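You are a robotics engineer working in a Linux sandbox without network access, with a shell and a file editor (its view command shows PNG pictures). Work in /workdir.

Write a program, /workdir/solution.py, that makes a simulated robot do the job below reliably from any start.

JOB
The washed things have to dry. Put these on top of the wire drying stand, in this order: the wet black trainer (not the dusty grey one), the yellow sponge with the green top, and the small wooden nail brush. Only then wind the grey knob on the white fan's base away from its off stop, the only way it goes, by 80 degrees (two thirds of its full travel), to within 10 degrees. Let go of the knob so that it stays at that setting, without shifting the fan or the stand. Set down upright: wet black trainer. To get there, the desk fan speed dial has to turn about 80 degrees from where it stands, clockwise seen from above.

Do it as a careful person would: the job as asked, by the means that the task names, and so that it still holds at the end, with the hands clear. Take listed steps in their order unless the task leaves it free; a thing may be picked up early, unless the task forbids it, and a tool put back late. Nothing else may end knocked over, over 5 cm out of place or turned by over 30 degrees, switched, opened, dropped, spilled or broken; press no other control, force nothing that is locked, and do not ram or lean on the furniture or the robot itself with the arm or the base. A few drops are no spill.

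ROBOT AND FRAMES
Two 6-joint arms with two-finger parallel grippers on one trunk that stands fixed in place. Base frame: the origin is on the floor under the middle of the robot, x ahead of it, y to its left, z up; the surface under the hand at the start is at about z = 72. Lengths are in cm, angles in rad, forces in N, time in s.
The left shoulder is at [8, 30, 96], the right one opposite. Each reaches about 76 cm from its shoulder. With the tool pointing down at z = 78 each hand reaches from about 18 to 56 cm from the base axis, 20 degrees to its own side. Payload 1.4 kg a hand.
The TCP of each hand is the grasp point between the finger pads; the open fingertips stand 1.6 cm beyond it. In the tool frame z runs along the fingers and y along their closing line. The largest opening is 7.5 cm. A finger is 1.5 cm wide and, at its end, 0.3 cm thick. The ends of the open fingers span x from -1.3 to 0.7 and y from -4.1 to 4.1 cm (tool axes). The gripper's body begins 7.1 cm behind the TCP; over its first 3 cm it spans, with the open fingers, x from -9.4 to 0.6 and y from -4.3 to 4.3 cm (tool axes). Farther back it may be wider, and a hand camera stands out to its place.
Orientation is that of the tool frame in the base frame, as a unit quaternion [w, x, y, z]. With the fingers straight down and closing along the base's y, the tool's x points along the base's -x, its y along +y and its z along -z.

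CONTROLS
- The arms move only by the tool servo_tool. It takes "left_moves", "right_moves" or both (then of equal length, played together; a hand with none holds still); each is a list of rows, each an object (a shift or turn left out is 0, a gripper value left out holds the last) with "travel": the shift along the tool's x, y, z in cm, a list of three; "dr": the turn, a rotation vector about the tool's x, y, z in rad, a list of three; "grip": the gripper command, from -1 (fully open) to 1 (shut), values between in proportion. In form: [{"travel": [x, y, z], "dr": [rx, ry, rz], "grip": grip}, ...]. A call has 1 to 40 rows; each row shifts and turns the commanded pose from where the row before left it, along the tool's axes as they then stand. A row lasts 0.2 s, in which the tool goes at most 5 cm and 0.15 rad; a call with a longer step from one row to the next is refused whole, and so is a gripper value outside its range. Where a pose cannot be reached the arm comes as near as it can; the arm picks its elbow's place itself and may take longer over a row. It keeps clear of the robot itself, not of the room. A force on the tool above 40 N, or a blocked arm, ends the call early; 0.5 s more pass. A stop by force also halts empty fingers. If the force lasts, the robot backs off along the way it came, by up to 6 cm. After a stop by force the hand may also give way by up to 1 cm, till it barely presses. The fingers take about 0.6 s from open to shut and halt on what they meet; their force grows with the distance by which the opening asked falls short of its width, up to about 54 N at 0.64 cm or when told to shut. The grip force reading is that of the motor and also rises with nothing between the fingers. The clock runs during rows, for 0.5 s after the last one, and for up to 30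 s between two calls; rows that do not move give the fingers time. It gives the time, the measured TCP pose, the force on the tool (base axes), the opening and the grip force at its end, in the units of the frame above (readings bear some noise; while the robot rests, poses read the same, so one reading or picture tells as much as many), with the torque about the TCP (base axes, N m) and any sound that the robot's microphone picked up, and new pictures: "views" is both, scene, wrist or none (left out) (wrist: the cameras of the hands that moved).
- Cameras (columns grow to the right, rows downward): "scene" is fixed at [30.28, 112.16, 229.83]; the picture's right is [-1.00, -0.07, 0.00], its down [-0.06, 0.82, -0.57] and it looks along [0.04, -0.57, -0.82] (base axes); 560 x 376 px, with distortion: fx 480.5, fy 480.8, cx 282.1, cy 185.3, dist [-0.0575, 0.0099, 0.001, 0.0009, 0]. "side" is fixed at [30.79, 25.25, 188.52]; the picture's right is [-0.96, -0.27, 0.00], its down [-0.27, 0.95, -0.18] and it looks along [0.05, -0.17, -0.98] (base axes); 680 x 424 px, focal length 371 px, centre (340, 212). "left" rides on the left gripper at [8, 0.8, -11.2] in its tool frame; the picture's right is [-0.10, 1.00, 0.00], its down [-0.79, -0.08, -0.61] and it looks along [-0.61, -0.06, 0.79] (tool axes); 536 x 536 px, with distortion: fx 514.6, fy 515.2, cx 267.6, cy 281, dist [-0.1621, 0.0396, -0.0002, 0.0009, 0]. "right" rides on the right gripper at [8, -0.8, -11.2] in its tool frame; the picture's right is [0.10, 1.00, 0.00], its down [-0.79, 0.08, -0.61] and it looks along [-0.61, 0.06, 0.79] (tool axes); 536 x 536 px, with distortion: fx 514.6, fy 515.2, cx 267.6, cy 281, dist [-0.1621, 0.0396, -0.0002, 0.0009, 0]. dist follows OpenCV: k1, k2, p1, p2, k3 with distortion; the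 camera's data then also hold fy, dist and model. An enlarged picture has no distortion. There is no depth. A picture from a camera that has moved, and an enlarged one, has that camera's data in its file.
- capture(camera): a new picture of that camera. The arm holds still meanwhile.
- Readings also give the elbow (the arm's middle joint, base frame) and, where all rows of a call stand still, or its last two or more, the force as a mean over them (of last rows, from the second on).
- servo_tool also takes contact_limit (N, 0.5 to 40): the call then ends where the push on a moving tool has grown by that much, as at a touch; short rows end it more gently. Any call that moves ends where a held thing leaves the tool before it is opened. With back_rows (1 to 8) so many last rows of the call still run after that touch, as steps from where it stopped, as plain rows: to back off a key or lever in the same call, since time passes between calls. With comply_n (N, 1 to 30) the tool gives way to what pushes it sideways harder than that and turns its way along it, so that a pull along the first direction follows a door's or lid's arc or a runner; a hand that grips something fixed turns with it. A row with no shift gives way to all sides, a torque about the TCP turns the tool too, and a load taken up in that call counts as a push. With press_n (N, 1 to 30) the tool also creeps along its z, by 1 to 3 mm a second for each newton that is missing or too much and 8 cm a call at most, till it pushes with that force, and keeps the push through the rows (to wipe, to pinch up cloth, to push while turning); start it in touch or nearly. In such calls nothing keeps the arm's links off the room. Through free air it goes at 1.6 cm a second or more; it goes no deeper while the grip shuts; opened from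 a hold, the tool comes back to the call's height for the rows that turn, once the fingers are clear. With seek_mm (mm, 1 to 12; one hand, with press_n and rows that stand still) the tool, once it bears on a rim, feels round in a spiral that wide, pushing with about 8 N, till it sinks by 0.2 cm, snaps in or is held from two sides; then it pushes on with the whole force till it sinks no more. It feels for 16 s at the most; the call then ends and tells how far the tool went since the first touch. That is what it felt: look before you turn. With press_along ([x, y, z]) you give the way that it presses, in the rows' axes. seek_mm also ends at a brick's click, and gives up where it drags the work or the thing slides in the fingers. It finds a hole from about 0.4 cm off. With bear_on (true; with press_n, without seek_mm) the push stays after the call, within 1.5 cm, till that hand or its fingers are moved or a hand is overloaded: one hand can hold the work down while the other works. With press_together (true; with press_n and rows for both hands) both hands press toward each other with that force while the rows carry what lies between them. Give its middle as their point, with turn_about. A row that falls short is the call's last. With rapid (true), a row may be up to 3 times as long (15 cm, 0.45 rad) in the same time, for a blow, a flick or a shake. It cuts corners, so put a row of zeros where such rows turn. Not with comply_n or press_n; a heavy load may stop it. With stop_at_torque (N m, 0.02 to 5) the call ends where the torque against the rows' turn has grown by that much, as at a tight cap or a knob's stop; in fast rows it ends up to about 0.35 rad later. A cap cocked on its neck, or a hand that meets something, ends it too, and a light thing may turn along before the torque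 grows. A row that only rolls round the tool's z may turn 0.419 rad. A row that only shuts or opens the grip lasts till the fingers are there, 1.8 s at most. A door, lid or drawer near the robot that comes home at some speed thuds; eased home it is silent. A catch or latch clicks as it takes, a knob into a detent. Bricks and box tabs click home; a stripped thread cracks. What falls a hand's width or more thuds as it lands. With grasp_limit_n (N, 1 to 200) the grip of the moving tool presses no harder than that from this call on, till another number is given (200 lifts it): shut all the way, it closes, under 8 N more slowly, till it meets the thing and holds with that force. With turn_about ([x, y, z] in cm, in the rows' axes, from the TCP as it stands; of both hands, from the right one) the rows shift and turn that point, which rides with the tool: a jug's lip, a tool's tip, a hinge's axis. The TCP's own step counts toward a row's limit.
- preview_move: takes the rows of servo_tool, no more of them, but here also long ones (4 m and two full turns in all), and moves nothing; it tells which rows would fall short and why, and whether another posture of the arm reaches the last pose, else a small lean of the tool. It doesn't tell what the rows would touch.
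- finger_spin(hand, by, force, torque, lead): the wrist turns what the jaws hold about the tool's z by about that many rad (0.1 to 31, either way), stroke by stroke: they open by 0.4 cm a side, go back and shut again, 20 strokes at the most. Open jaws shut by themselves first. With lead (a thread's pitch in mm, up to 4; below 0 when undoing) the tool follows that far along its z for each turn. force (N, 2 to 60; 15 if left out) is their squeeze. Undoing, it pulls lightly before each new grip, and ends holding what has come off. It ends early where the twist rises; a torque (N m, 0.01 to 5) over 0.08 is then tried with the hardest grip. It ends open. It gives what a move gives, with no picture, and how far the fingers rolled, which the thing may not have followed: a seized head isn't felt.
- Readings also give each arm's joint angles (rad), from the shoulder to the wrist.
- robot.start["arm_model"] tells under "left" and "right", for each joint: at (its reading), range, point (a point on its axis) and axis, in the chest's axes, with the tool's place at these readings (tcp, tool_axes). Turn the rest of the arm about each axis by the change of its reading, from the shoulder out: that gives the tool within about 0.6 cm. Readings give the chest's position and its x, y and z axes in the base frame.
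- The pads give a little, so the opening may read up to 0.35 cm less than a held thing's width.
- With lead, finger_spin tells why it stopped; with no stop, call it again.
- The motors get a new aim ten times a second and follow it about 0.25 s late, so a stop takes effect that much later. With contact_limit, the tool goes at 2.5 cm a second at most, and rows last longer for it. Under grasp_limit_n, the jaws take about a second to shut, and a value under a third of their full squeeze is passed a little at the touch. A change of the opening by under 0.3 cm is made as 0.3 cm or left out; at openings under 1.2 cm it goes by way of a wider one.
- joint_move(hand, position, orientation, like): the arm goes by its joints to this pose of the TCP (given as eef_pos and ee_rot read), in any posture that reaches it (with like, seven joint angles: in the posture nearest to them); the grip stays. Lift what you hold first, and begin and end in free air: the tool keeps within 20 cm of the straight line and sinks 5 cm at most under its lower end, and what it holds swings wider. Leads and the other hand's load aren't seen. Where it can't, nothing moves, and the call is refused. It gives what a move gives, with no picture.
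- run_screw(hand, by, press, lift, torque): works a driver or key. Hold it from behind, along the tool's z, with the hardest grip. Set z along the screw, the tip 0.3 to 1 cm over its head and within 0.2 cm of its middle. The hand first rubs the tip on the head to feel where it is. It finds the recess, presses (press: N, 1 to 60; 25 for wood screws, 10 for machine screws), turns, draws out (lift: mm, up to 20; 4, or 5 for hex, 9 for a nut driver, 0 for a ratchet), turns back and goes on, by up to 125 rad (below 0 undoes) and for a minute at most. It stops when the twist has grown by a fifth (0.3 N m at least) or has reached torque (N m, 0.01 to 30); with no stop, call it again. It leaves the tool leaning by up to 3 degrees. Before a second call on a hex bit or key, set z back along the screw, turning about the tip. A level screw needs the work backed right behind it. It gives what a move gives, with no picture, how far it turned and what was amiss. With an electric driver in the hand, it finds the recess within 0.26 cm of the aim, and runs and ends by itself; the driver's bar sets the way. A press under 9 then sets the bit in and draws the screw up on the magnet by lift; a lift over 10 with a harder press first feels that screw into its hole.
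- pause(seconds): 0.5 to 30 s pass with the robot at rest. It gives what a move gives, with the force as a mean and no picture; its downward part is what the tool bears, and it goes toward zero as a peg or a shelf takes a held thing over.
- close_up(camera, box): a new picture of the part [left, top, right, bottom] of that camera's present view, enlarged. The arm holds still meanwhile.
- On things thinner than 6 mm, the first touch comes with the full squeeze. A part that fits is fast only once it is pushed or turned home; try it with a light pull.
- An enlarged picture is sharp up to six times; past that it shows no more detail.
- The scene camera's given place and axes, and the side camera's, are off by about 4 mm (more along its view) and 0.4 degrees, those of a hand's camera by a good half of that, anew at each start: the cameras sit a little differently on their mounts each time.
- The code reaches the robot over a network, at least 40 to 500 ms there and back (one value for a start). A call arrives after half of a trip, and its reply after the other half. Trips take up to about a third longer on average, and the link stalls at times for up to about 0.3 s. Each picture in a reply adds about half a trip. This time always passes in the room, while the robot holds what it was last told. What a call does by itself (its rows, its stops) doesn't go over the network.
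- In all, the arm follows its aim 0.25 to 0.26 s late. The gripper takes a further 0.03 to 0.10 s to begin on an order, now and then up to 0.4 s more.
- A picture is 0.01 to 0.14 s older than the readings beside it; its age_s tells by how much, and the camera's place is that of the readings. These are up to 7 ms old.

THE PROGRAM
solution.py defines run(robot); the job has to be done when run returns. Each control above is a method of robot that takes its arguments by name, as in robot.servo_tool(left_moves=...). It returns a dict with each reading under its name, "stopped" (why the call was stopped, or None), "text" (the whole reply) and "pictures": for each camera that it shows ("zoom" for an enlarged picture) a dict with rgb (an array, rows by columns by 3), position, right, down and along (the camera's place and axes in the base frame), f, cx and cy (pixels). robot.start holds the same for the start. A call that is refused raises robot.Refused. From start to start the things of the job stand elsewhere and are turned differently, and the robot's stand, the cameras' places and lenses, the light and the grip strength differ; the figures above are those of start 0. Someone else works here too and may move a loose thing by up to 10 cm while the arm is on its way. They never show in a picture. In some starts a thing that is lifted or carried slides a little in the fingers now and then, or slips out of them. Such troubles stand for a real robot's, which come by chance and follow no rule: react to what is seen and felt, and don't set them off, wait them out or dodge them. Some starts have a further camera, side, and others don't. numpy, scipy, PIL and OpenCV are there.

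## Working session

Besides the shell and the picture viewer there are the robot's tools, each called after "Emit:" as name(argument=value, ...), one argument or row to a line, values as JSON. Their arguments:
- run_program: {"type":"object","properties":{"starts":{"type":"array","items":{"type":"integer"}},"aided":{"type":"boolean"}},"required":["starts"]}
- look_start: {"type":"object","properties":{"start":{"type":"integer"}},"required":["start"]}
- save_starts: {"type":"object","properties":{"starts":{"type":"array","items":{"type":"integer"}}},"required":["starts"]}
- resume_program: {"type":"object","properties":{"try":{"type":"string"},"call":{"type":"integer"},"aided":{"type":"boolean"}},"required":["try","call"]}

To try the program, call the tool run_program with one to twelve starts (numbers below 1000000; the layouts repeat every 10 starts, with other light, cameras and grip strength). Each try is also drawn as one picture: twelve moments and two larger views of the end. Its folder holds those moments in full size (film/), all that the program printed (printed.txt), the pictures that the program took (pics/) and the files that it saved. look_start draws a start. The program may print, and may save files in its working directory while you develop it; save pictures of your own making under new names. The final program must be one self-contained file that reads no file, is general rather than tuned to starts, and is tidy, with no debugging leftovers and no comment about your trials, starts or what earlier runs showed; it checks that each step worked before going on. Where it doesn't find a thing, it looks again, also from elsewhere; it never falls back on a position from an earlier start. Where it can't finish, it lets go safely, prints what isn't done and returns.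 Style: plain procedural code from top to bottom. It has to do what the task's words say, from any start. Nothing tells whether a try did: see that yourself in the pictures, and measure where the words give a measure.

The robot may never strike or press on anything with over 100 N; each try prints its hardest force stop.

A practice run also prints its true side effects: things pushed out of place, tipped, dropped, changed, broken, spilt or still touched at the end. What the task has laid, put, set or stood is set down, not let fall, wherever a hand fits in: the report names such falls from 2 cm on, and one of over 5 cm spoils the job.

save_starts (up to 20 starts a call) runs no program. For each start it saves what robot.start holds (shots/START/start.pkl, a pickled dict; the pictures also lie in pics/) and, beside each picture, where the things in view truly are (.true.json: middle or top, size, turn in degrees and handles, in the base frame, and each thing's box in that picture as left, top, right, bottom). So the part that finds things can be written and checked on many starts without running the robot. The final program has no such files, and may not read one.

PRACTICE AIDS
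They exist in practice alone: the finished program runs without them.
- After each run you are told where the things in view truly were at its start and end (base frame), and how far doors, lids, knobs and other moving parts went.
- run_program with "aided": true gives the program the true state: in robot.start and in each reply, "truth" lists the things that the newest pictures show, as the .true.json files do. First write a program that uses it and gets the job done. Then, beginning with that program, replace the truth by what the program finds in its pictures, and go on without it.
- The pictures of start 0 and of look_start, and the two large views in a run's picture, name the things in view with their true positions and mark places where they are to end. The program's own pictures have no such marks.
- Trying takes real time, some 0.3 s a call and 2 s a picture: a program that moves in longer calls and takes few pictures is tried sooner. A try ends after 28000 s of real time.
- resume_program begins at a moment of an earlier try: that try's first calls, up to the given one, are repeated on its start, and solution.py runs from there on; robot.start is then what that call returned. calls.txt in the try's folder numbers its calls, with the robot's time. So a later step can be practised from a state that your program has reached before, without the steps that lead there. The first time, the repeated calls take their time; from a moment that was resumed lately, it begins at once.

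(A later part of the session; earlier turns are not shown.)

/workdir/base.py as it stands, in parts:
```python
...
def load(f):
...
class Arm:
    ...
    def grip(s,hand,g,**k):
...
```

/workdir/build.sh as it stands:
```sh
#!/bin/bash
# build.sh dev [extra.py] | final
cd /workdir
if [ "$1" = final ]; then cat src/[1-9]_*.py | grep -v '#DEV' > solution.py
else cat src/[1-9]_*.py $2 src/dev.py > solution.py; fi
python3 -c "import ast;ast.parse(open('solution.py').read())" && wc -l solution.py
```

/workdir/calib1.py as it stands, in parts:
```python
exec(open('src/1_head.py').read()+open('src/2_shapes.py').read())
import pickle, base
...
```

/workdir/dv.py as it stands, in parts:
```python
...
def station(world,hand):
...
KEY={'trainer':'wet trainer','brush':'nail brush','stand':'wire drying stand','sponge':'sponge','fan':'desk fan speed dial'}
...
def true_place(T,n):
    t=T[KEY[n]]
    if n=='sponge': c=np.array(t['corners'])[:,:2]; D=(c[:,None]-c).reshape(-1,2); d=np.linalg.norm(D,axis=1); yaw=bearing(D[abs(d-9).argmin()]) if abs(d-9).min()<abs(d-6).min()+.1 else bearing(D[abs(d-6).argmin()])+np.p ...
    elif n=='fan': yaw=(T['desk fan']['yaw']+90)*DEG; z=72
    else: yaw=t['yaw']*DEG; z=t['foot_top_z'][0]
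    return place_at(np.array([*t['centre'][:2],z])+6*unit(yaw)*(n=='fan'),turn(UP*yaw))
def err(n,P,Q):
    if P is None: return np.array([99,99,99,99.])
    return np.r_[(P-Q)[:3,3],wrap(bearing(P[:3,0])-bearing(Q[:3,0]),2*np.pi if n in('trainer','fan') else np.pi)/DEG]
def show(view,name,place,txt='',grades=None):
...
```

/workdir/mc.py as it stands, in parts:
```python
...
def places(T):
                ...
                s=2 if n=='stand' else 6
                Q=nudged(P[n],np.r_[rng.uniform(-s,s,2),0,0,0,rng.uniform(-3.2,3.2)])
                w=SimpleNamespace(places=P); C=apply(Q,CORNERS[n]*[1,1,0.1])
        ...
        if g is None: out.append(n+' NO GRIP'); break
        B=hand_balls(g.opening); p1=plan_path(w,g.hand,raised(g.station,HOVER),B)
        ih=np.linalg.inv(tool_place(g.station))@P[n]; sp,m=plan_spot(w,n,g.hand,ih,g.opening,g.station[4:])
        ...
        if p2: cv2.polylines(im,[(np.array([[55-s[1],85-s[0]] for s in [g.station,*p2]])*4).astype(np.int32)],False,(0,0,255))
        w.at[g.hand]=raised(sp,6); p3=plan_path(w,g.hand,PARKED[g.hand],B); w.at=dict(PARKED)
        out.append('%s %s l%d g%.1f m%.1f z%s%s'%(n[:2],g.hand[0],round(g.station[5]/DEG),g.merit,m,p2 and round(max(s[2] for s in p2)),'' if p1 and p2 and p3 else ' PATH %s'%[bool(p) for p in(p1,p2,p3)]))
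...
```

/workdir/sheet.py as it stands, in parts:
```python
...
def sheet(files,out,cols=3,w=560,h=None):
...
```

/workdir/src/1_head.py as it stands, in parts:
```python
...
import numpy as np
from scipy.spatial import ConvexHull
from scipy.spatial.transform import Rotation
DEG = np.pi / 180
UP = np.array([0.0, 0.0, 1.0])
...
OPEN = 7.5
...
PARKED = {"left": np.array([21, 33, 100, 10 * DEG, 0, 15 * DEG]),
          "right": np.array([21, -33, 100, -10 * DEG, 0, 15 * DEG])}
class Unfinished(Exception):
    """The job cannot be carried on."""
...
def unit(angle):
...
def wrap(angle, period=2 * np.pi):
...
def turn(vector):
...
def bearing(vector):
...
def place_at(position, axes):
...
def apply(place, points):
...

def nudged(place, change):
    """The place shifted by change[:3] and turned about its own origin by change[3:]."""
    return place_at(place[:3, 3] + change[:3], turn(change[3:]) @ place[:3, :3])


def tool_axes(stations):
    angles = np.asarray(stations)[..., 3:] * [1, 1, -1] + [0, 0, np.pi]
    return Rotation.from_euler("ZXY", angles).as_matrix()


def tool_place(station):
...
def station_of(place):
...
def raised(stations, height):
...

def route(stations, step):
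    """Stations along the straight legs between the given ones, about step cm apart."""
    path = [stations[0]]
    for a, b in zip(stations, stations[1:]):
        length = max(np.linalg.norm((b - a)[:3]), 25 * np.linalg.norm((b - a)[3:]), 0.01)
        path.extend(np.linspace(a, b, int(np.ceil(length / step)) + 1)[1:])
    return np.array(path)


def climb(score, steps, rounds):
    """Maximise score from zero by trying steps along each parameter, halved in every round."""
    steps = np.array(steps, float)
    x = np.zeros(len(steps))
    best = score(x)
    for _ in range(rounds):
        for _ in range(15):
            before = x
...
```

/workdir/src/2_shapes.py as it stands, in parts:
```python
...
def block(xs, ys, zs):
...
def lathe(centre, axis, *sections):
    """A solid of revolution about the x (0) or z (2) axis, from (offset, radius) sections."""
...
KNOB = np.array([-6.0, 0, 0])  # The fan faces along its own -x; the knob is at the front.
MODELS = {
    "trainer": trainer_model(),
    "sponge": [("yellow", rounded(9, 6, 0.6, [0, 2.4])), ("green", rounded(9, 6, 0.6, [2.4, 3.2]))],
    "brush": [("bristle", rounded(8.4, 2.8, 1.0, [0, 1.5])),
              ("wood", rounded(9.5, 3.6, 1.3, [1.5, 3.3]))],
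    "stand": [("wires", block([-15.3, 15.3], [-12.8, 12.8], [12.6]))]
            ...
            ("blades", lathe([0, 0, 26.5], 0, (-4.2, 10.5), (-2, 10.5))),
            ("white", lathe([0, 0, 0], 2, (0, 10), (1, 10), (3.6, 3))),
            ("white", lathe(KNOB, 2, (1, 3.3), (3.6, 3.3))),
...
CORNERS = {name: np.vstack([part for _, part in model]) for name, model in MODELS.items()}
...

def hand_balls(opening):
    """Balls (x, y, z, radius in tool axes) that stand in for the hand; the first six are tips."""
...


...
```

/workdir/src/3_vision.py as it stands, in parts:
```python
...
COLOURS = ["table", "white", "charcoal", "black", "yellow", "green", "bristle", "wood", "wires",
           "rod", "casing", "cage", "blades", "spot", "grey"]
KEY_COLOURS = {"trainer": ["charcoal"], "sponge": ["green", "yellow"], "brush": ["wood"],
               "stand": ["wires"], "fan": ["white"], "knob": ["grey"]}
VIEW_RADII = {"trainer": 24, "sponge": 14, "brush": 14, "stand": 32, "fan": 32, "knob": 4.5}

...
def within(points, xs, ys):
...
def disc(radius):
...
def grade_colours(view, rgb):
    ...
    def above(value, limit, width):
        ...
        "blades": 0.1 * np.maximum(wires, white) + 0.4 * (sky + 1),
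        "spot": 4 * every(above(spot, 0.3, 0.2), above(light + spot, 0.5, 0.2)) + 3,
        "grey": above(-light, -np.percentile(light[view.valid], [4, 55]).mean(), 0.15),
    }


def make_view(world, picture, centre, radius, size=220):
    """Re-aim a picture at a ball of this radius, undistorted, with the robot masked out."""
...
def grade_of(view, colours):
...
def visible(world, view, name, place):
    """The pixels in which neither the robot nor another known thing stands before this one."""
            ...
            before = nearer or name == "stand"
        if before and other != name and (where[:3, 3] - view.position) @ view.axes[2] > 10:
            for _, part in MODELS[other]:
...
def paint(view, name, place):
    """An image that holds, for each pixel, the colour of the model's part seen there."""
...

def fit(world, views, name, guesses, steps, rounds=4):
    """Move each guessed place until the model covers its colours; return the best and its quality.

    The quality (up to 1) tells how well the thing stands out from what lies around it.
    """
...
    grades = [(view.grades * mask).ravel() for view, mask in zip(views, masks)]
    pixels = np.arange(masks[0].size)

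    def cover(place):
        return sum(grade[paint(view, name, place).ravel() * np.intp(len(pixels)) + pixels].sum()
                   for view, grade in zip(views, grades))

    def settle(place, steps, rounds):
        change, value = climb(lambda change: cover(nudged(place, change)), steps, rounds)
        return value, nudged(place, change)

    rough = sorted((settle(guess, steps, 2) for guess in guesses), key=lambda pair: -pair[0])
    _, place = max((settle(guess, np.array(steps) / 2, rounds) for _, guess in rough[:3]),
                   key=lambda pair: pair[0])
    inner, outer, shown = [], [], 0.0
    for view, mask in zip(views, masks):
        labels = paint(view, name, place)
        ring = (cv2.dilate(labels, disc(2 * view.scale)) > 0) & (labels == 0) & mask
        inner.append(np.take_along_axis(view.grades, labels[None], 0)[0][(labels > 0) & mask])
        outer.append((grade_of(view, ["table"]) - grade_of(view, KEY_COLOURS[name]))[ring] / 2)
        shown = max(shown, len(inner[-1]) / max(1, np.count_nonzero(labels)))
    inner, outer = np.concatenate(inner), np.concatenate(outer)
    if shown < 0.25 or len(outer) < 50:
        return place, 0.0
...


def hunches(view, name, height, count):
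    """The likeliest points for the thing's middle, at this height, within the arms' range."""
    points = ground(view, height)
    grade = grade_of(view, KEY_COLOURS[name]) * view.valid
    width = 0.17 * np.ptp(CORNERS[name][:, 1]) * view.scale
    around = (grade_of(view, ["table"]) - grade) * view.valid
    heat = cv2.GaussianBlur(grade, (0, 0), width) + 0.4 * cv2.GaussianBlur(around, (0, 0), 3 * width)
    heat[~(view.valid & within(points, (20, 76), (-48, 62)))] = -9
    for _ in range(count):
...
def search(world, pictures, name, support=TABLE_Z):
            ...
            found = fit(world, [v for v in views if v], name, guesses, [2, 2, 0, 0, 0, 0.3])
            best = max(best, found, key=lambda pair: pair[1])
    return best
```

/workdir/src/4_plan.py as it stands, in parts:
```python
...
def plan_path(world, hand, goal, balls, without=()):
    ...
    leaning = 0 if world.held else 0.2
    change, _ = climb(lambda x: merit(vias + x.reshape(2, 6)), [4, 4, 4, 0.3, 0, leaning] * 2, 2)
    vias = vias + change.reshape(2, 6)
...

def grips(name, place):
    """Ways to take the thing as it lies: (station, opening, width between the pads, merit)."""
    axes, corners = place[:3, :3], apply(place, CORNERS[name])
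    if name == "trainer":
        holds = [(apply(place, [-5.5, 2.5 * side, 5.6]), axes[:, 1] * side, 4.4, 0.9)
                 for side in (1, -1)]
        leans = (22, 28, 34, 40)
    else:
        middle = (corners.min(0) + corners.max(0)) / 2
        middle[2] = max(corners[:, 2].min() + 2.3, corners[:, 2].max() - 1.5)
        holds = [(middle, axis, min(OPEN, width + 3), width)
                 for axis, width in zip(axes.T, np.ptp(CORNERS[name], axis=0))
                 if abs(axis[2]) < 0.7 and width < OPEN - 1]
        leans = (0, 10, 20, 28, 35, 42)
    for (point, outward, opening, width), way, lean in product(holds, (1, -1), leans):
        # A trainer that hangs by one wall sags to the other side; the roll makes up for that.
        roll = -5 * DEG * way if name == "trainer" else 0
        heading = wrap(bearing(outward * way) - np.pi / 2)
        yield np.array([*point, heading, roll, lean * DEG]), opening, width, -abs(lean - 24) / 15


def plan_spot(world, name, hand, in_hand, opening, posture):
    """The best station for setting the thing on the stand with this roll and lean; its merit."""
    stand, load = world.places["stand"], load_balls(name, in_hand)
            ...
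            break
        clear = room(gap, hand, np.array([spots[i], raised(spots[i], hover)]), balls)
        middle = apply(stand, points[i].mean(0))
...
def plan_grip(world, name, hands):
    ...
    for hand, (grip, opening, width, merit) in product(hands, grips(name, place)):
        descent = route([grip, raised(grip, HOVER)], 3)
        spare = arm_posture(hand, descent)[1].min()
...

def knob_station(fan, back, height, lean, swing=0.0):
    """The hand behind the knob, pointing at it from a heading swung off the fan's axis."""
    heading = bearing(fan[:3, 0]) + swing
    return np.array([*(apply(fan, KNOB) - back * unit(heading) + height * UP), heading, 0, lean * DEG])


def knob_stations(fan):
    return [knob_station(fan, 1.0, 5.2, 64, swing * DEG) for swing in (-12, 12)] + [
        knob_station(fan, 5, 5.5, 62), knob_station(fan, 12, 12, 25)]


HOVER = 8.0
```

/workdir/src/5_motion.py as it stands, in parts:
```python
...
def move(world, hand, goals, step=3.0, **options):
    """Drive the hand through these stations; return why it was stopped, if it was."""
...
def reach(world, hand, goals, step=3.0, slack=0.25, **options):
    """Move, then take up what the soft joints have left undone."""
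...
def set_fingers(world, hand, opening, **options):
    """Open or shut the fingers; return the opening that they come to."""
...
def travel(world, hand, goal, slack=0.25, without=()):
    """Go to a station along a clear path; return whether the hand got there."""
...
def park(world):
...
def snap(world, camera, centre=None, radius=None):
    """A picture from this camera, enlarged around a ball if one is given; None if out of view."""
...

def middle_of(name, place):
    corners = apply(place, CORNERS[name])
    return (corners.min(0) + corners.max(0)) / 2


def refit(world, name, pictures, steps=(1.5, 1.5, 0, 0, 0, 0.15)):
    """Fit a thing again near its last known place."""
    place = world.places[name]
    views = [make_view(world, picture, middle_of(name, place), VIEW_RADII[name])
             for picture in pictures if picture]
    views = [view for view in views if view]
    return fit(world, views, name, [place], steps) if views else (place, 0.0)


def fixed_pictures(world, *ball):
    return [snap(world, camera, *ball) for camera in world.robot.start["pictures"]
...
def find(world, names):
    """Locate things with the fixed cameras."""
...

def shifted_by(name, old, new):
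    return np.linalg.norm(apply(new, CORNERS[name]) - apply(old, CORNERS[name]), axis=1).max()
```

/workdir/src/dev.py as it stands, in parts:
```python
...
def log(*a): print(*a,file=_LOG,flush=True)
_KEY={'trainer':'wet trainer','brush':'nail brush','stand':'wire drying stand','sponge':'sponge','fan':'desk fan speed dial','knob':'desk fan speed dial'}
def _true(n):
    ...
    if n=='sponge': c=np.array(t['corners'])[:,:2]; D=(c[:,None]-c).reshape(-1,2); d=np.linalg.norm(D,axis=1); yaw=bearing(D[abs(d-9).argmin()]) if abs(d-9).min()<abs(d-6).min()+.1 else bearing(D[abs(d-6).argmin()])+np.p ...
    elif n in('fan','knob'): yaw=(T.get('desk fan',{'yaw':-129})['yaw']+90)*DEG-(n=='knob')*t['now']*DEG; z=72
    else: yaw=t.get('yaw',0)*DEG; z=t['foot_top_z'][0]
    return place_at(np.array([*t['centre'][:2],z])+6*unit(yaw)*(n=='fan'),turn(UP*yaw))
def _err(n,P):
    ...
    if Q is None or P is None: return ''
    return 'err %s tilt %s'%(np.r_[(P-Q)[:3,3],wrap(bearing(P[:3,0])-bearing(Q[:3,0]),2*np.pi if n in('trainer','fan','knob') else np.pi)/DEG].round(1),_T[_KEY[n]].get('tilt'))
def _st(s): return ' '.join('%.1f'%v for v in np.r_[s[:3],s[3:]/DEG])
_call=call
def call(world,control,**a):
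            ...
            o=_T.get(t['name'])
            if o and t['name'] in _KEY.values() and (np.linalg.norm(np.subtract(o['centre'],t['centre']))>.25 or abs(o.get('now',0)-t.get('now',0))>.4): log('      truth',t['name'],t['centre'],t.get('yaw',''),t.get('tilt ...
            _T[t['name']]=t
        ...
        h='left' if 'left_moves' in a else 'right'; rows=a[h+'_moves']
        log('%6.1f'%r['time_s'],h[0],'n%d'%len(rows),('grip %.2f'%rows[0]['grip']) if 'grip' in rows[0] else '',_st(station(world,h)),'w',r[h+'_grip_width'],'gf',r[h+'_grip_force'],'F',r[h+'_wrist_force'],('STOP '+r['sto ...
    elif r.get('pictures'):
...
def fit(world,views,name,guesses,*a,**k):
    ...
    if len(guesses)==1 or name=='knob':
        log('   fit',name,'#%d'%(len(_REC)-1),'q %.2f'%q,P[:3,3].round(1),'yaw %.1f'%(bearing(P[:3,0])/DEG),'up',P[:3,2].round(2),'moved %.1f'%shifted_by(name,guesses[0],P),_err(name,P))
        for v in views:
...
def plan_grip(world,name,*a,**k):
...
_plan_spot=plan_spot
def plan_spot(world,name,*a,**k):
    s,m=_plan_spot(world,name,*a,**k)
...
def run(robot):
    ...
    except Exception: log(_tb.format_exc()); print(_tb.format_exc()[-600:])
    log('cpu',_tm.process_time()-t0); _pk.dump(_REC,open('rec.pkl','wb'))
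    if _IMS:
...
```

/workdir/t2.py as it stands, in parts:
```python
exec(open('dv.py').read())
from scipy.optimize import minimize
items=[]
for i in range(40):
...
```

```bash
cd /workdir && python3 - <<'E'
s=open('src/2_shapes.py').read()
s=s.replace('''}
CORNERS''','''}
MODELS["foot"] = MODELS["fan"][3:]
CORNERS''')
open('src/2_shapes.py','w').write(s)
s=open('src/3_vision.py').read()
s=s.replace('above(spot, 0.3, 0.2), above(light','above(spot, 0.42, 0.2), above(light')
s=s.replace('"knob": ["grey"]}','"foot": ["white"], "knob": ["grey"]}').replace('"knob": 4.5}','"foot": 14, "knob": 3.6}')
a=s.index("def fit("); b=s.index("def hunches")
s=s[:a]+'''def fit(world, views, name, guesses, steps, rounds=4):
    """Move each guessed place until the model covers its colours; return the best and its quality.

    The quality (up to 1) tells how well the thing stands out from what lies around it.
    """
    masks = [visible(world, view, name, guesses[0]) for view in views]
    grades = [(view.grades * mask).ravel() for view, mask in zip(views, masks)]
    pixels = np.arange(masks[0].size)
    # With the height free, the thing is shifted across and along the line of sight.
    ways = views[0].axes if steps[2] else np.eye(3)

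    def cover(place):
        return sum(grade[paint(view, name, place).ravel() * np.intp(len(pixels)) + pixels].sum()
                   for view, grade in zip(views, grades))

    def settle(place, steps, rounds):
        def changed(x):
            return nudged(place, x[:3] @ ways, x[3:], middle_of(name, place))
        best, value = climb(lambda x: cover(changed(x)), steps, rounds)
        return value, changed(best)

    rough = sorted((settle(guess, steps, 2) for guess in guesses), key=lambda pair: -pair[0])
    _, place = max((settle(guess, np.array(steps) / 2, rounds) for _, guess in rough[:3]),
                   key=lambda pair: pair[0])
    inner, outer, shown = [], [], 0.0
    for view, mask in zip(views, masks):
        labels = paint(view, name, place)
        body = ~np.isin(labels, [0] + [1 + COLOURS.index(colour) for colour in FAINT])
        ring = (cv2.dilate(np.uint8(body), disc(2 * view.scale)) > 0) & (labels == 0) & mask
        inner.append(np.take_along_axis(view.grades, labels[None], 0)[0][body & mask])
        outer.append((grade_of(view, ["table"]) - grade_of(view, KEY_COLOURS[name]))[ring] / 2)
        shown = max(shown, len(inner[-1]) / max(1, body.sum()))
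    inner, outer = np.concatenate(inner), np.concatenate(outer)
    if shown < 0.25 or len(outer) < 50:
        return place, 0.0
    return place, (inner.clip(-1, 1).mean() + outer.mean()) / 2


def fit_near(world, name, place, pictures, steps=(1.5, 1.5, 0, 0, 0, 0.15), rounds=4):
    """Fit a thing close to a given place."""
    views = [make_view(world, picture, middle_of(name, place), VIEW_RADII[name])
             for picture in pictures if picture]
    views = [view for view in views if view]
    return fit(world, views, name, [place], steps, rounds) if views else (place, 0.0)


'''+s[b:]
s=s.replace("VIEW_RADII = {",'FAINT = ["bristle", "casing", "cage", "blades"]\nVIEW_RADII = {')
s=s.replace('''            best = max(best, found, key=lambda pair: pair[1])''','''            if found[1] > best[1] and within(found[0][:3, 3], *RANGE):
                best = found''').replace("within(points, (20, 76), (-48, 62))","within(points, *RANGE)")
s=s.replace("VIEW_RADII = {",'RANGE = (20, 76), (-48, 62)\nVIEW_RADII = {')
s=s.replace("        if before and other != name and","        if name in (\"foot\", \"knob\") and other == \"fan\":\n            continue\n        if before and other != name and")
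open('src/3_vision.py','w').write(s)
s=open('src/1_head.py').read()
a=s.index("def nudged("); b=s.index("def tool_axes")
s=s[:a]+'''def nudged(place, shift, spin, pivot):
    """The place turned by a rotation vector about the pivot, and shifted."""
    axes = turn(spin)
    return place_at(pivot + shift - axes @ pivot, axes) @ place


'''+s[b:]
s=s.replace('''def route(''','''def backed(grip, height):
    """Above a grip, and drawn back along the fingers so that their camera has it in view."""
    back = max(0, height - 2) * np.tan(grip[5]) * unit(grip[3])
    return raised(grip, height) - [*back, 0, 0, 0]


def route(''')
open('src/1_head.py','w').write(s)
s=open('src/2_shapes.py').read()
s=s.replace("def hand_balls(",'''def middle_of(name, place):
    return apply(place, (CORNERS[name].min(0) + CORNERS[name].max(0)) / 2)


def shifted_by(name, old, new):
    return np.linalg.norm(apply(new, CORNERS[name]) - apply(old, CORNERS[name]), axis=1).max()


def hand_balls(''')
open('src/2_shapes.py','w').write(s)
s=open('src/5_motion.py').read()
s=s[:s.index("def middle_of")]+s[s.index("def fixed_pictures"):s.index("def shifted_by")]
open('src/5_motion.py','w').write(s)
s=open('mc.py').read().replace("nudged(P[n],np.r_[rng.uniform(-s,s,2),0,0,0,rng.uniform(-3.2,3.2)])","nudged(P[n],np.r_[rng.uniform(-s,s,2),0],UP*rng.uniform(-3.2,3.2),P[n][:3,3])").replace("raised(g.station,HOVER)","backed(g.station,HOVER)").replace("w.at[g.hand]=raised(sp,6)","w.at[g.hand]=backed(sp,7)")
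open('mc.py','w').write(s)
s=open('dv.py').read().replace("    t=T[KEY[n]]\n","    if n=='foot': n='fan'\n    if n=='knob': F=true_place(T,'fan'); return F@place_at(KNOB,turn(-UP*T[KEY['fan']]['now']*DEG))\n    t=T[KEY[n]]\n").replace("n in('trainer','fan') else","n in('trainer','fan','foot','knob') else")
open('dv.py','w').write(s)
E
cat > t3.py <<'E'
exec(open('dv.py').read())
ims=[]
for f in sorted(glob.glob('runs/007_*/data.pkl')):
    D={e['tag']:e for e in pickle.load(open(f,'rb'))}; e=D['w_knob']; w=SimpleNamespace(readings=e['r'],places={})
    Q=true_place(e['T'],'fan'); t0=time.time()
    P,q=fit_near(w,'foot',Q,[e['pic']],(1,1,1.5,.05,.05,.1),5)
    P,q=fit_near(w,'foot',P,[e['pic']],(.4,.4,.8,.02,.02,.05),4)
    K0=P@place_at(KNOB,np.eye(3)); K,qk=fit_near(w,'knob',K0,[D['w_knob_zoom']['pic']],(.4,.4,1,0,0,.15),5)
    print(f[9:16],'%.2f %.2f'%(q,qk),err('knob',K0,true_place(e['T'],'knob')).round(1),'up',(P[:2,2]/DEG).round(1),err('knob',K,true_place(e['T'],'knob')).round(1),'%.1fs'%(time.time()-t0))
    ims+=[show(make_view(w,e['pic'],middle_of('foot',P),14,330),'foot',P)[:,:330],show(make_view(w,D['w_knob_zoom']['pic'],middle_of('knob',K),3.6,330),'knob',K)[:,:330]]
sheet(ims[:10],'v/a.png',5,330,330)
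E
python3 t3.py; python3 t1.py fan scene,side 0,40
```

```text
start0/ 0.86 0.92 [0.5 0.4 0.6 3.3] up [-3.   3.8] [ 1.   0.3  0.3 10.8] 0.4s
start1/ 0.86 0.89 [ 0.1 -0.4  0.8  2. ] up [-2.3  2.2] [ 0.9 -0.6  0.2  3.6] 0.4s
start16 0.80 0.84 [-1.1 -0.2 -0.6 -0.7] up [1.8 0.3] [ 0.3 -0.7 -1.8  0.9] 0.3s
start19 0.83 0.89 [ 0.  -0.1  0.2  1.5] up [-1.9  0.3] [ 0.1 -0.1  0.1  7.4] 0.3s
start2/ 0.79 0.91 [-0.7 -0.1  0.3  0.7] up [-0.1  0.5] [ 0.1 -0.5 -0.6  2.9] 0.3s
start24 0.87 0.88 [0.2 0.9 1.  0.3] up [-4.   0.3] [0.6 0.8 0.6 8.6] 0.3s
start35 0.82 0.88 [ 0.6 -0.  -0.1  1.1] up [-1.4 -2.2] [ 0.1  0.2  0.2 10. ] 0.3s
start8/ 0.84 0.69 [-1.5 -1.2  0.4 -3.6] up [0.8 5.3] [ 3.4 -3.3 -3.6 -6.8] 0.3s
fan ok 39 / 40 mean [ 0.04 -0.21  0.   -2.29  0.81] sd [0.43 0.56 0.   4.08 0.06] qmin 0.58 3.5s
   32 [ -0.7  -1.    0.  -10.9] 0.78
```

View /workdir/v/a.png

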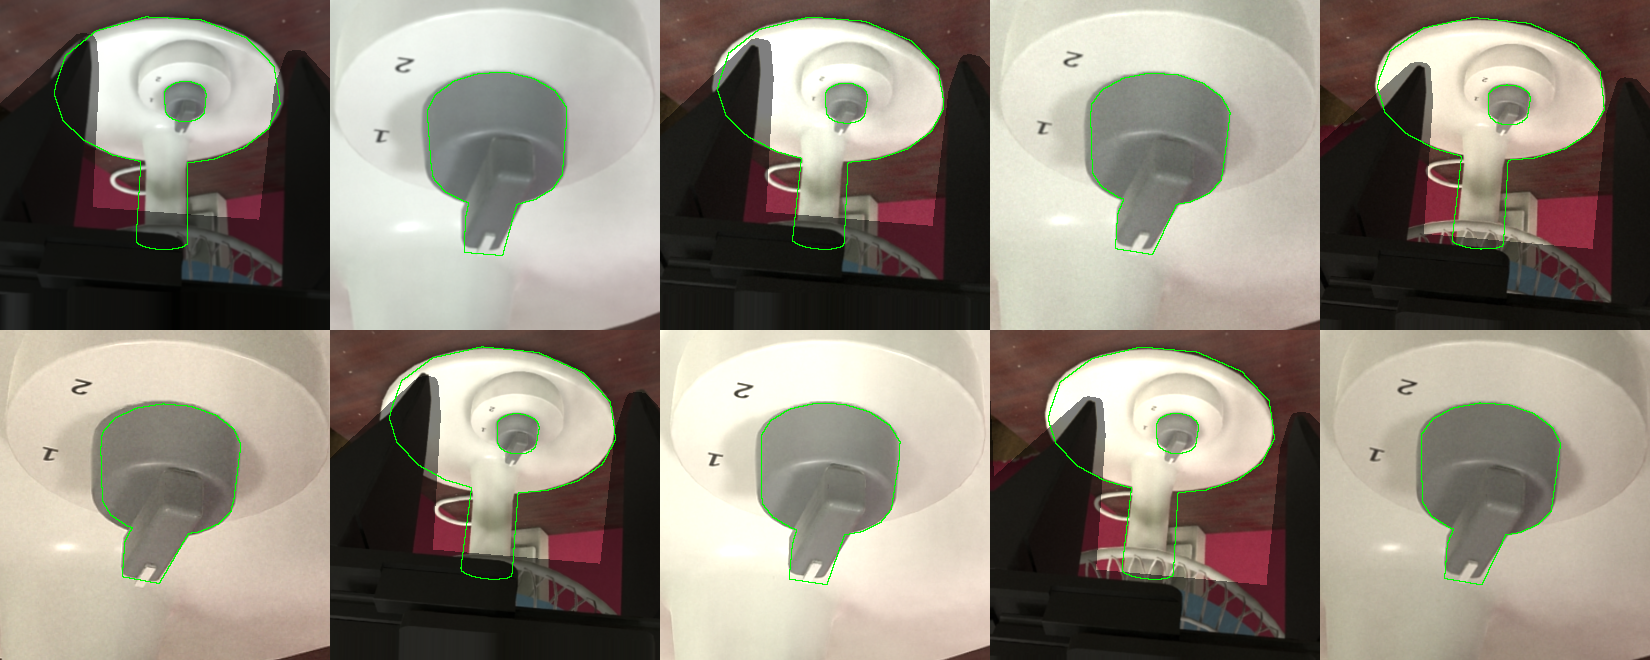

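```bash
cd /workdir && python3 - <<'E'
s=open('src/1_head.py').read()
a=s.index("def climb(")
s=s[:a]+'''def climb(score, steps, trials):
    """Maximise score, starting from zero with these step sizes; return the argument and value."""
    ways = np.diag(np.array(steps, float))[np.flatnonzero(steps)]
    start = np.zeros(len(ways))
    best = minimize(lambda x: -score(x @ ways), start, method="Nelder-Mead",
                    options={"initial_simplex": np.vstack([start, np.eye(len(ways))]),
                             "maxfev": trials, "xatol": 0.02, "fatol": np.inf})
    return best.x @ ways, -best.fun


'''
s=s.replace("from scipy.spatial import ConvexHull","from scipy.optimize import minimize\nfrom scipy.spatial import ConvexHull")
open('src/1_head.py','w').write(s)
s=open('src/3_vision.py').read()
s=s.replace("steps, rounds=4):","steps):").replace("0.15), rounds=4):","0.15)):").replace("[place], steps, rounds)","[place], steps)")
a=s.index("    def settle("); b=s.index("    inner, outer, shown")
s=s[:a]+'''    def settle(place, share, trials):
        def changed(x):
            return nudged(place, x[:3] @ ways, x[3:], middle_of(name, place))
        best, value = climb(lambda x: cover(changed(x)), share * np.array(steps), trials)
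        return value, changed(best)

    found = [(0, guess) for guess in guesses]
    for keep, share, trials in ((None, 1, 35), (3, -0.7, 100), (1, 0.4, 400), (1, -0.3, 400)):
        found = sorted((settle(place, share, trials) for _, place in found[:keep]),
                       key=lambda pair: -pair[0])
    place = found[0][1]
'''+s[b:]
open('src/3_vision.py','w').write(s)
s=open('src/4_plan.py').read()
s=s.replace("[4, 4, 4, 0.3, 0, leaning] * 2, 2)","[4, 4, 4, 0.3, 0, leaning] * 2, 300)")
open('src/4_plan.py','w').write(s)
E
cat > t4.py <<'E'
exec(open('dv.py').read())
V=[]
for f in sorted(glob.glob('runs/007_*/data.pkl')):
    D={e['tag']:e for e in pickle.load(open(f,'rb'))}; e=D['w_knob']; w=SimpleNamespace(readings=e['r'],places={})
    Q=true_place(e['T'],'fan'); P,q=fit_near(w,'foot',Q,[e['pic']],(1,1,1.5,.05,.05,.1)); V.append(dict(w=w,pic=e['pic'],zoom=D['w_knob_zoom']['pic'],Q=Q,P=P))
def foot(x): return [("white", lathe([0,0,0],2,(0,x[0]),(x[1],x[0]),(3.6,3))),("white", lathe(KNOB,2,(1,3.3),(3.6,3.3))),("white", lathe([x[2],0,0],2,(3,x[3]),(13,x[4]))),("spot", lathe(KNOB,2,(3.6,1.6),(5.1,1.5)))]
def knob(x): return [("grey", lathe([0,0,0],2,(3.6,x[0]),(x[1]-.15,x[2]),(x[1],x[2]-.15))),("grey", block([-0.9,x[3]],[-x[4],x[4]],[5.0,x[5]]))]
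def cov(v,n,P): L=paint(v,n,P); return float((np.take_along_axis(v.grades,L[None],0)[0]*v.valid).sum())
xf=np.array([10,1,.5,2,2.]); xk=np.array([1.6,5.1,1.52,1.85,.42,5.9])
for it in range(4):
    MODELS['foot']=foot(xf); MODELS['knob']=knob(xk); E=[]
    for d in V:
        d['P'],q=fit_near(d['w'],'foot',d['P'],[d['pic']],(.5,.5,1,.03,.03,.06)); d['v']=make_view(d['w'],d['pic'],middle_of('foot',d['P']),14)
        K0=d['P']@place_at(KNOB,np.eye(3)); d['K'],qk=fit_near(d['w'],'knob',K0,[d['zoom']],(.3,.3,.8,0,0,.15)); d['z']=make_view(d['w'],d['zoom'],middle_of('knob',d['K']),3.6)
        KT=d['Q']@place_at(KNOB,np.eye(3)); c=d['pic']['position']; dist=lambda X:np.linalg.norm(apply(X,[0,0,4.5])-c)
        E.append([dist(K0)-dist(KT),dist(d['K'])-dist(K0),err('fan',d['P'],d['Q'])[3],err('knob',d['K'],K0)[3],q,qk,*(d['P'][:2,2]/DEG)])
    E=np.array(E); print('mean',E.mean(0).round(2),'sd',E.std(0).round(2))
    def sf(x): MODELS['foot']=foot(xf+x); return sum(cov(d['v'],'foot',d['P']) for d in V)
    def sk(x): MODELS['knob']=knob(xk+x); return sum(cov(d['z'],'knob',d['K']) for d in V)
    xf=xf+climb(sf,[0,.2,.2,.1,.1],150)[0]; xk=xk+climb(sk,[.04,.08,.04,.1,.03,0],150)[0]; print(xf.round(2),xk.round(2))
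print(E.round(1))
sheet([show(d['z'],'knob',d['K'])[:,:220] for d in V]+[show(d['v'],'foot',d['P'])[:,:220] for d in V],'v/a.png',8,220,220)
E
python3 t4.py
```

```text
mean [-0.55  1.7   0.65  3.5   0.84  0.88 -0.92  1.57] sd [0.23 0.34 1.57 1.67 0.03 0.03 1.99 1.04]
[10.    1.05  0.51  1.6   1.83] [1.62 5.08 1.55 1.81 0.42 5.9 ]
mean [-0.58  1.85  0.58  3.57  0.85  0.88 -0.79  1.59] sd [0.27 0.3  1.81 0.83 0.03 0.03 1.87 1.25]
[10.    1.07  0.55  1.59  1.69] [1.64 5.08 1.55 1.78 0.42 5.9 ]
mean [-0.53  1.96  0.47  3.66  0.85  0.89 -0.78  1.38] sd [0.24 0.28 1.99 0.57 0.02 0.03 1.78 1.24]
[10.    1.07  0.42  1.68  1.61] [1.65 5.06 1.57 1.78 0.43 5.9 ]
mean [-0.63  2.18  0.59  3.8   0.86  0.88 -0.64  1.45] sd [0.27 0.3  2.29 0.5  0.02 0.04 1.77 1.18]
[10.    1.08  0.47  1.67  1.61] [1.66 5.07 1.57 1.8  0.43 5.9 ]
[[-0.8  1.9  4.8  4.4  0.9  0.9 -1.6  3.8]
 [-0.3  1.9  0.8  4.1  0.9  0.9 -2.2  1.6]
 [-0.3  2.4 -0.6  2.9  0.8  0.9  2.1  0.2]
 [-1.   2.1  1.   3.7  0.9  0.9 -0.8  2.5]
 [-0.6  2.4 -1.3  3.3  0.8  0.9  0.1  0. ]
 [-1.   1.8  1.8  4.3  0.9  0.9 -3.5  0.7]
 [-0.4  2.1  1.7  3.5  0.9  0.9 -1.   1.5]
 [-0.5  2.7 -3.4  4.2  0.9  0.8  1.7  1.3]]
```

```bash
cd /workdir && python3 - <<'E'
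s=open('src/2_shapes.py').read()
a=s.index('            ("white", lathe([0, 0, 0], 2, (0, 10)'); b=s.index('}\nMODELS["foot"]')
s=s[:a]+'''            ("white", lathe([0, 0, 0], 2, (0, 10.2), (1.1, 10.2), (3.6, 3))),
            ("white", lathe(KNOB, 2, (1, 3.3), (3.6, 3.3))),
            ("white", lathe([0.5, 0, 0], 2, (3, 1.7), (13, 1.7))),
            ("spot", lathe(KNOB, 2, (3.6, 1.6), (5.05, 1.5)))],
    "knob": [("grey", lathe([0, 0, 0], 2, (3.6, 1.58), (4.85, 1.5), (5.0, 1.36))),
             ("grey", block([-0.9, 1.72], [-0.41, 0.41], [5.0, 5.8]))],
'''+s[b:]
open('src/2_shapes.py','w').write(s)

s=open('src/4_plan.py').read()
a=s.index("def grips("); b=s.index("def plan_spot")
s=s[:a]+'''def grips(name, place):
    """Ways to take the thing as it lies: (station, opening, width between the pads, merit)."""
    axes, corners = place[:3, :3], apply(place, CORNERS[name])
    if name == "trainer":
        holds = [(apply(place, [-5.7, 2.5 * side, 5.6]), axes[:, 1] * side, 4.4, 0.9)
                 for side in (1, -1)]
        leans, twists = (12, 22, 28, 34, 40), (0, -20, 20)
    else:
        middle = middle_of(name, place)
        middle[2] = max(corners[:, 2].min() + 2.3, corners[:, 2].max() - 1.5)
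        holds = [(middle, axis, min(OPEN, width + 3), width)
                 for axis, width in zip(axes.T, np.ptp(CORNERS[name], axis=0))
                 if abs(axis[2]) < 0.7 and width < OPEN - 1]
        leans, twists = (0, 10, 20, 28, 35, 42), (0,)
    for (point, outward, opening, width), way, lean, twist in product(holds, (1, -1), leans, twists):
        # The trainer's wall leans inward, and the fingers are rolled to match it.
        roll = WALL_ROLL * way if name == "trainer" else 0
        heading = wrap(bearing(outward * way) - np.pi / 2 + twist * DEG)
        yield (np.array([*point, heading, roll, lean * DEG]), opening, width,
               -abs(lean - 24) / 15 - abs(twist) / 10)


'''+s[b:]
s=s.replace("route([grip, raised(grip, HOVER)], 3)","np.array([grip, backed(grip, 2), backed(grip, 4), backed(grip, HOVER), raised(grip, 4)])")
s=s.replace("np.array([spots[i], raised(spots[i], hover)])","np.array([spots[i], raised(spots[i], hover), backed(spots[i], 7)])")
a=s.index("def knob_station(")
s=s[:a]+'''def knob_station(fan, back, height, lean, swing=0.0):
    """The hand before the knob, pointing at it from a heading swung off the fan's axis (degrees)."""
    spot = KNOB - back * unit(swing * DEG) + height * UP
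    return station_of(fan @ tool_place(np.array([*spot, swing * DEG, 0, lean * DEG])))


def knob_stations(fan):
    return [knob_station(fan, *KNOB_GRIP, swing) for swing in (-12, 12)] + [
        knob_station(fan, *KNOB_NEAR), knob_station(fan, *KNOB_FAR)]


HOVER = 8.0
WALL_ROLL = 8 * DEG
KNOB_GRIP = (0.8, 4.9, 65)
KNOB_NEAR = (5.0, 8.5, 45)
KNOB_FAR = (10.0, 12.5, 20)
'''
open('src/4_plan.py','w').write(s)
E
cat > src/6_job.py <<'E'
# ---------------------------------------------------------------- the job

def look_again(world, name, hand=None):
    """Fit a thing near its last known place, with a hand's camera or else the fixed ones."""
    place = world.places[name]
    if hand:
        return fit_near(world, name, place, [snap(world, hand)], (1, 1, 1, 0, 0, 0.1))
    return fit_near(world, name, place, fixed_pictures(world, middle_of(name, place), VIEW_RADII[name]))


def pick_up(world, name, hands):
    """Come down on the thing in steps, looking at each; return whether it is held and lifted."""
    grip = plan_grip(world, name, hands)
    if grip is None:
        raise Unfinished(f"the {name} cannot be reached")
    hand, target = grip.hand, grip.station
    on_thing = np.linalg.inv(world.places[name]) @ tool_place(target)
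    set_fingers(world, hand, OPEN)
    if not travel(world, hand, backed(target, HOVER), slack=0.6):
        return False
    for next_height, allowed in ((4.0, 5.0), (0.0, 2.5), (None, 2.0)):
        place, quality = look_again(world, name, hand)
        if quality < 0.35 or shifted_by(name, world.places[name], place) > allowed:
            break
        if next_height is None:
            force = 200 if name == "trainer" else 15
            width = set_fingers(world, hand, 0, grasp_limit_n=force)
            in_hand = np.linalg.inv(tool_place(station(world, hand))) @ world.places.pop(name)
            world.held = SimpleNamespace(name=name, hand=hand, in_hand=in_hand, width=width,
                                         opening=grip.opening, posture=target[4:])
            reach(world, hand, [raised(target, 4)], 1.0, slack=0.8)
            return True
        world.places[name] = place
        target = station_of(place @ on_thing)
        if next_height == 0:
            reach(world, hand, [backed(target, 4)], 1.0, slack=0.3)
            set_fingers(world, hand, grip.opening)
        if reach(world, hand, [backed(target, next_height)], 1.0, 0.3 + next_height / 10, contact_limit=9):
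            break
    move(world, hand, [backed(target, 4), backed(target, HOVER)], 1.5)
    return False


def set_on_stand(world):
    held = world.held
    name, hand = held.name, held.hand
    snap(world, hand)
    spot, _ = plan_spot(world, name, hand, held.in_hand, held.opening, held.posture)
    if spot is None:
        raise Unfinished(f"there is no room for the {name}")
    ok = travel(world, hand, raised(spot, 4), slack=0.5)
    snap(world, hand)
    world.places["stand"], _ = look_again(world, "stand")
    for _ in range(4 if ok else 0):
        before = station(world, hand)[2]
        move(world, hand, [raised(spot, -1.0)], 0.5, contact_limit=7)
        after = station(world, hand)[2]
        if after < spot[2] + 0.3 or before - after < 0.3:
            break
    world.places[name] = tool_place(spot) @ held.in_hand
    set_fingers(world, hand, held.opening)
    world.held = None
    at = station(world, hand)
    move(world, hand, [backed(at, 2), backed(at, 8)], 1.2)
    look_again(world, name, hand)
    park(world)
    if ok:
        world.places[name], _ = look_again(world, name)
    return ok


def look_at_knob(world, outlook, angle):
    """From an outlook before the fan, fit the fan's foot and return the knob's angle."""
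    travel(world, "right", knob_station(world.places["fan"], *outlook), slack=0.6)
    picture = snap(world, "right")
    fan, quality = fit_near(world, "foot", world.places["fan"], [picture], (1, 1, 1.5, 0.04, 0.04, 0.1))
    world.places["fan"] = fan
    guess = fan @ place_at(KNOB, turn(-UP * angle * DEG))
    zoom = snap(world, "right", middle_of("knob", guess), 4)
    knob, quality = fit_near(world, "knob", guess, [zoom], (0.3, 0.3, 0.6, 0, 0, 0.2))
    return -bearing((np.linalg.inv(fan) @ knob)[:3, 0]) / DEG


def wind_knob(world, by):
    hand = "right"
    fan = world.places["fan"]
    set_fingers(world, hand, 4.4)
    reach(world, hand, [knob_station(fan, 4, 6.2, 62, 12), knob_station(fan, 3, 5.2, 65, 12)], 1.5)
    strokes = int(np.ceil(abs(by) / 22))
    swing = by / strokes / 2
    for _ in range(strokes):
        reach(world, hand, [knob_station(fan, *KNOB_GRIP, swing)], 0.7, slack=0.15)
        snap(world, hand)
        set_fingers(world, hand, 0, grasp_limit_n=7)
        move(world, hand, [knob_station(fan, *KNOB_GRIP, s) for s in np.linspace(swing, -swing, 5)[1:]], 0.7)
        set_fingers(world, hand, 4.4)
    reach(world, hand, [knob_station(fan, *KNOB_GRIP, 0), knob_station(fan, 4, 6.2, 62), knob_station(fan, *KNOB_NEAR)], 1.5, slack=1)
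    set_fingers(world, hand, OPEN)


def set_knob(world):
    set_fingers(world, "right", OPEN)
    look_at_knob(world, KNOB_FAR, 0)
    look_at_knob(world, KNOB_NEAR, 0)
    wind_knob(world, 80)
    look_at_knob(world, KNOB_NEAR, 80)
    look_at_knob(world, KNOB_FAR, 80)
    park(world)


def run(robot):
    world = SimpleNamespace(robot=robot, readings=robot.start, places={}, held=None)
    try:
        for hand in PARKED:
            move(world, hand, [raised(station(world, hand), 7), PARKED[hand]])
        find(world, ["fan", "stand", "trainer", "sponge", "brush"])
        for name, hands in JOBS:
            for _ in range(3):
                if pick_up(world, name, hands) and set_on_stand(world):
                    break
                find(world, [name])
        set_knob(world)
    except Unfinished as reason:
        print("Not done:", reason)


JOBS = (("trainer", ["left"]), ("sponge", ["right", "left"]), ("brush", ["left", "right"]))
E
python3 - <<'E'
s=open('/workdir/src/dev.py').read()
s=s.replace("'knob':'desk fan speed dial'}","'knob':'desk fan speed dial','foot':'desk fan speed dial'}").replace("n in('fan','knob')","n in('fan','knob','foot')").replace("(n=='fan'),","(n in('fan','foot')),").replace("n in('trainer','fan','knob')","n in('trainer','fan','knob','foot')")
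s=s.replace("'up',P[:3,2].round(2),","'up',(P[:2,2]/DEG).round(0),").replace("P[:3,3].round(1),'yaw %.1f'%(bearing(P[:3,0])/DEG),","")
s=s.replace("def _st(s)","np.set_printoptions(suppress=True)\ndef _st(s)")
s=s.replace("_KEY.values() and (np.linalg.norm(np.subtract(o['centre'],t['centre']))>.25","_KEY.values() and (np.linalg.norm(np.subtract(o['centre'],t['centre']))>.09")
s=s.replace("'gf',r[h+'_grip_force'],'F',r[h+'_wrist_force'],('STOP '+r['stopped'][-70:])","'F',np.round(r[h+'_wrist_force']).astype(int),('STOP '+r['stopped'][:75])")
s=s.replace("    _pk.dump","    _pk.dump")
open('/workdir/src/dev.py','w').write(s)
E
cat > lg.sh <<'E'
#!/bin/bash
# lg.sh run [pattern]: key lines of a log
grep -E "${2:-fit|search|==|STOP|grip|truth|NONE|Error|line|cpu}" /workdir/runs/$1*/log.txt | cut -c1-150 | sed 's/  */ /g'
E
chmod +x lg.sh; ./build.sh dev
```

```text
957 solution.py
```

Emit:
run_program(
  starts=[4],
  aided=true,
)

```text
start 4: the program ran to its end; ended at 283 s after 151 calls; force stops 1, the hardest at 40 N; side effects: sponge was let fall 3 cm into its place; nail brush was let fall 3 cm into its place; picture: runs/010_start4/film.png
truly, at the start (base frame, cm): wet trainer middle [32.7, 36.1, 77.5], turned 26.0 degrees; wire drying stand top [53.4, -0.4, 84.8], turned 166.0 degrees; sponge middle [29.0, -14.1, 73.6]; nail brush middle [27.9, 9.2, 73.7], turned -127.0 degrees; desk fan speed dial middle [56.3, -33.2, 76.7], turned to 0.0 degrees (shut 0.0, open 120.0); desk fan vanes middle [58.5, -35.0, 98.5], turned to -0.6 degrees (shut 0.0, open 180.0); desk fan middle [61.7, -37.6, 91.9], turned -129.0 degrees; wire drying stand middle [53.4, -0.4, 78.4], turned 166.0 degrees; desk fan cord middle [76.3, -47.8, 73.2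]
truly, at the end (base frame, cm): wet trainer middle [51.2, 9.5, 90.3], turned 4.0 degrees; wire drying stand top [53.4, -0.4, 84.8], turned 166.0 degrees; sponge middle [54.6, -6.3, 86.4]; nail brush middle [44.4, -1.2, 86.5], turned -176.0 degrees; desk fan speed dial middle [56.4, -33.1, 76.7], turned to 75.3 degrees (shut 0.0, open 120.0); desk fan vanes middle [58.6, -34.9, 98.5], turned to 119248.9 degrees (shut 0.0, open 180.0); desk fan middle [61.8, -37.6, 91.9], turned -130.0 degrees
truly, parts that move: desk fan speed dial turns from 0 (shut) to 120 (open) degrees: 0 at the start, 0 to 75.4 on the way, 75.3 at the end; desk fan vanes turns from 0 (shut) to 180 (open) degrees: -0.6 at the start, -0.6 to 119249 on the way, 119249 at the end
```

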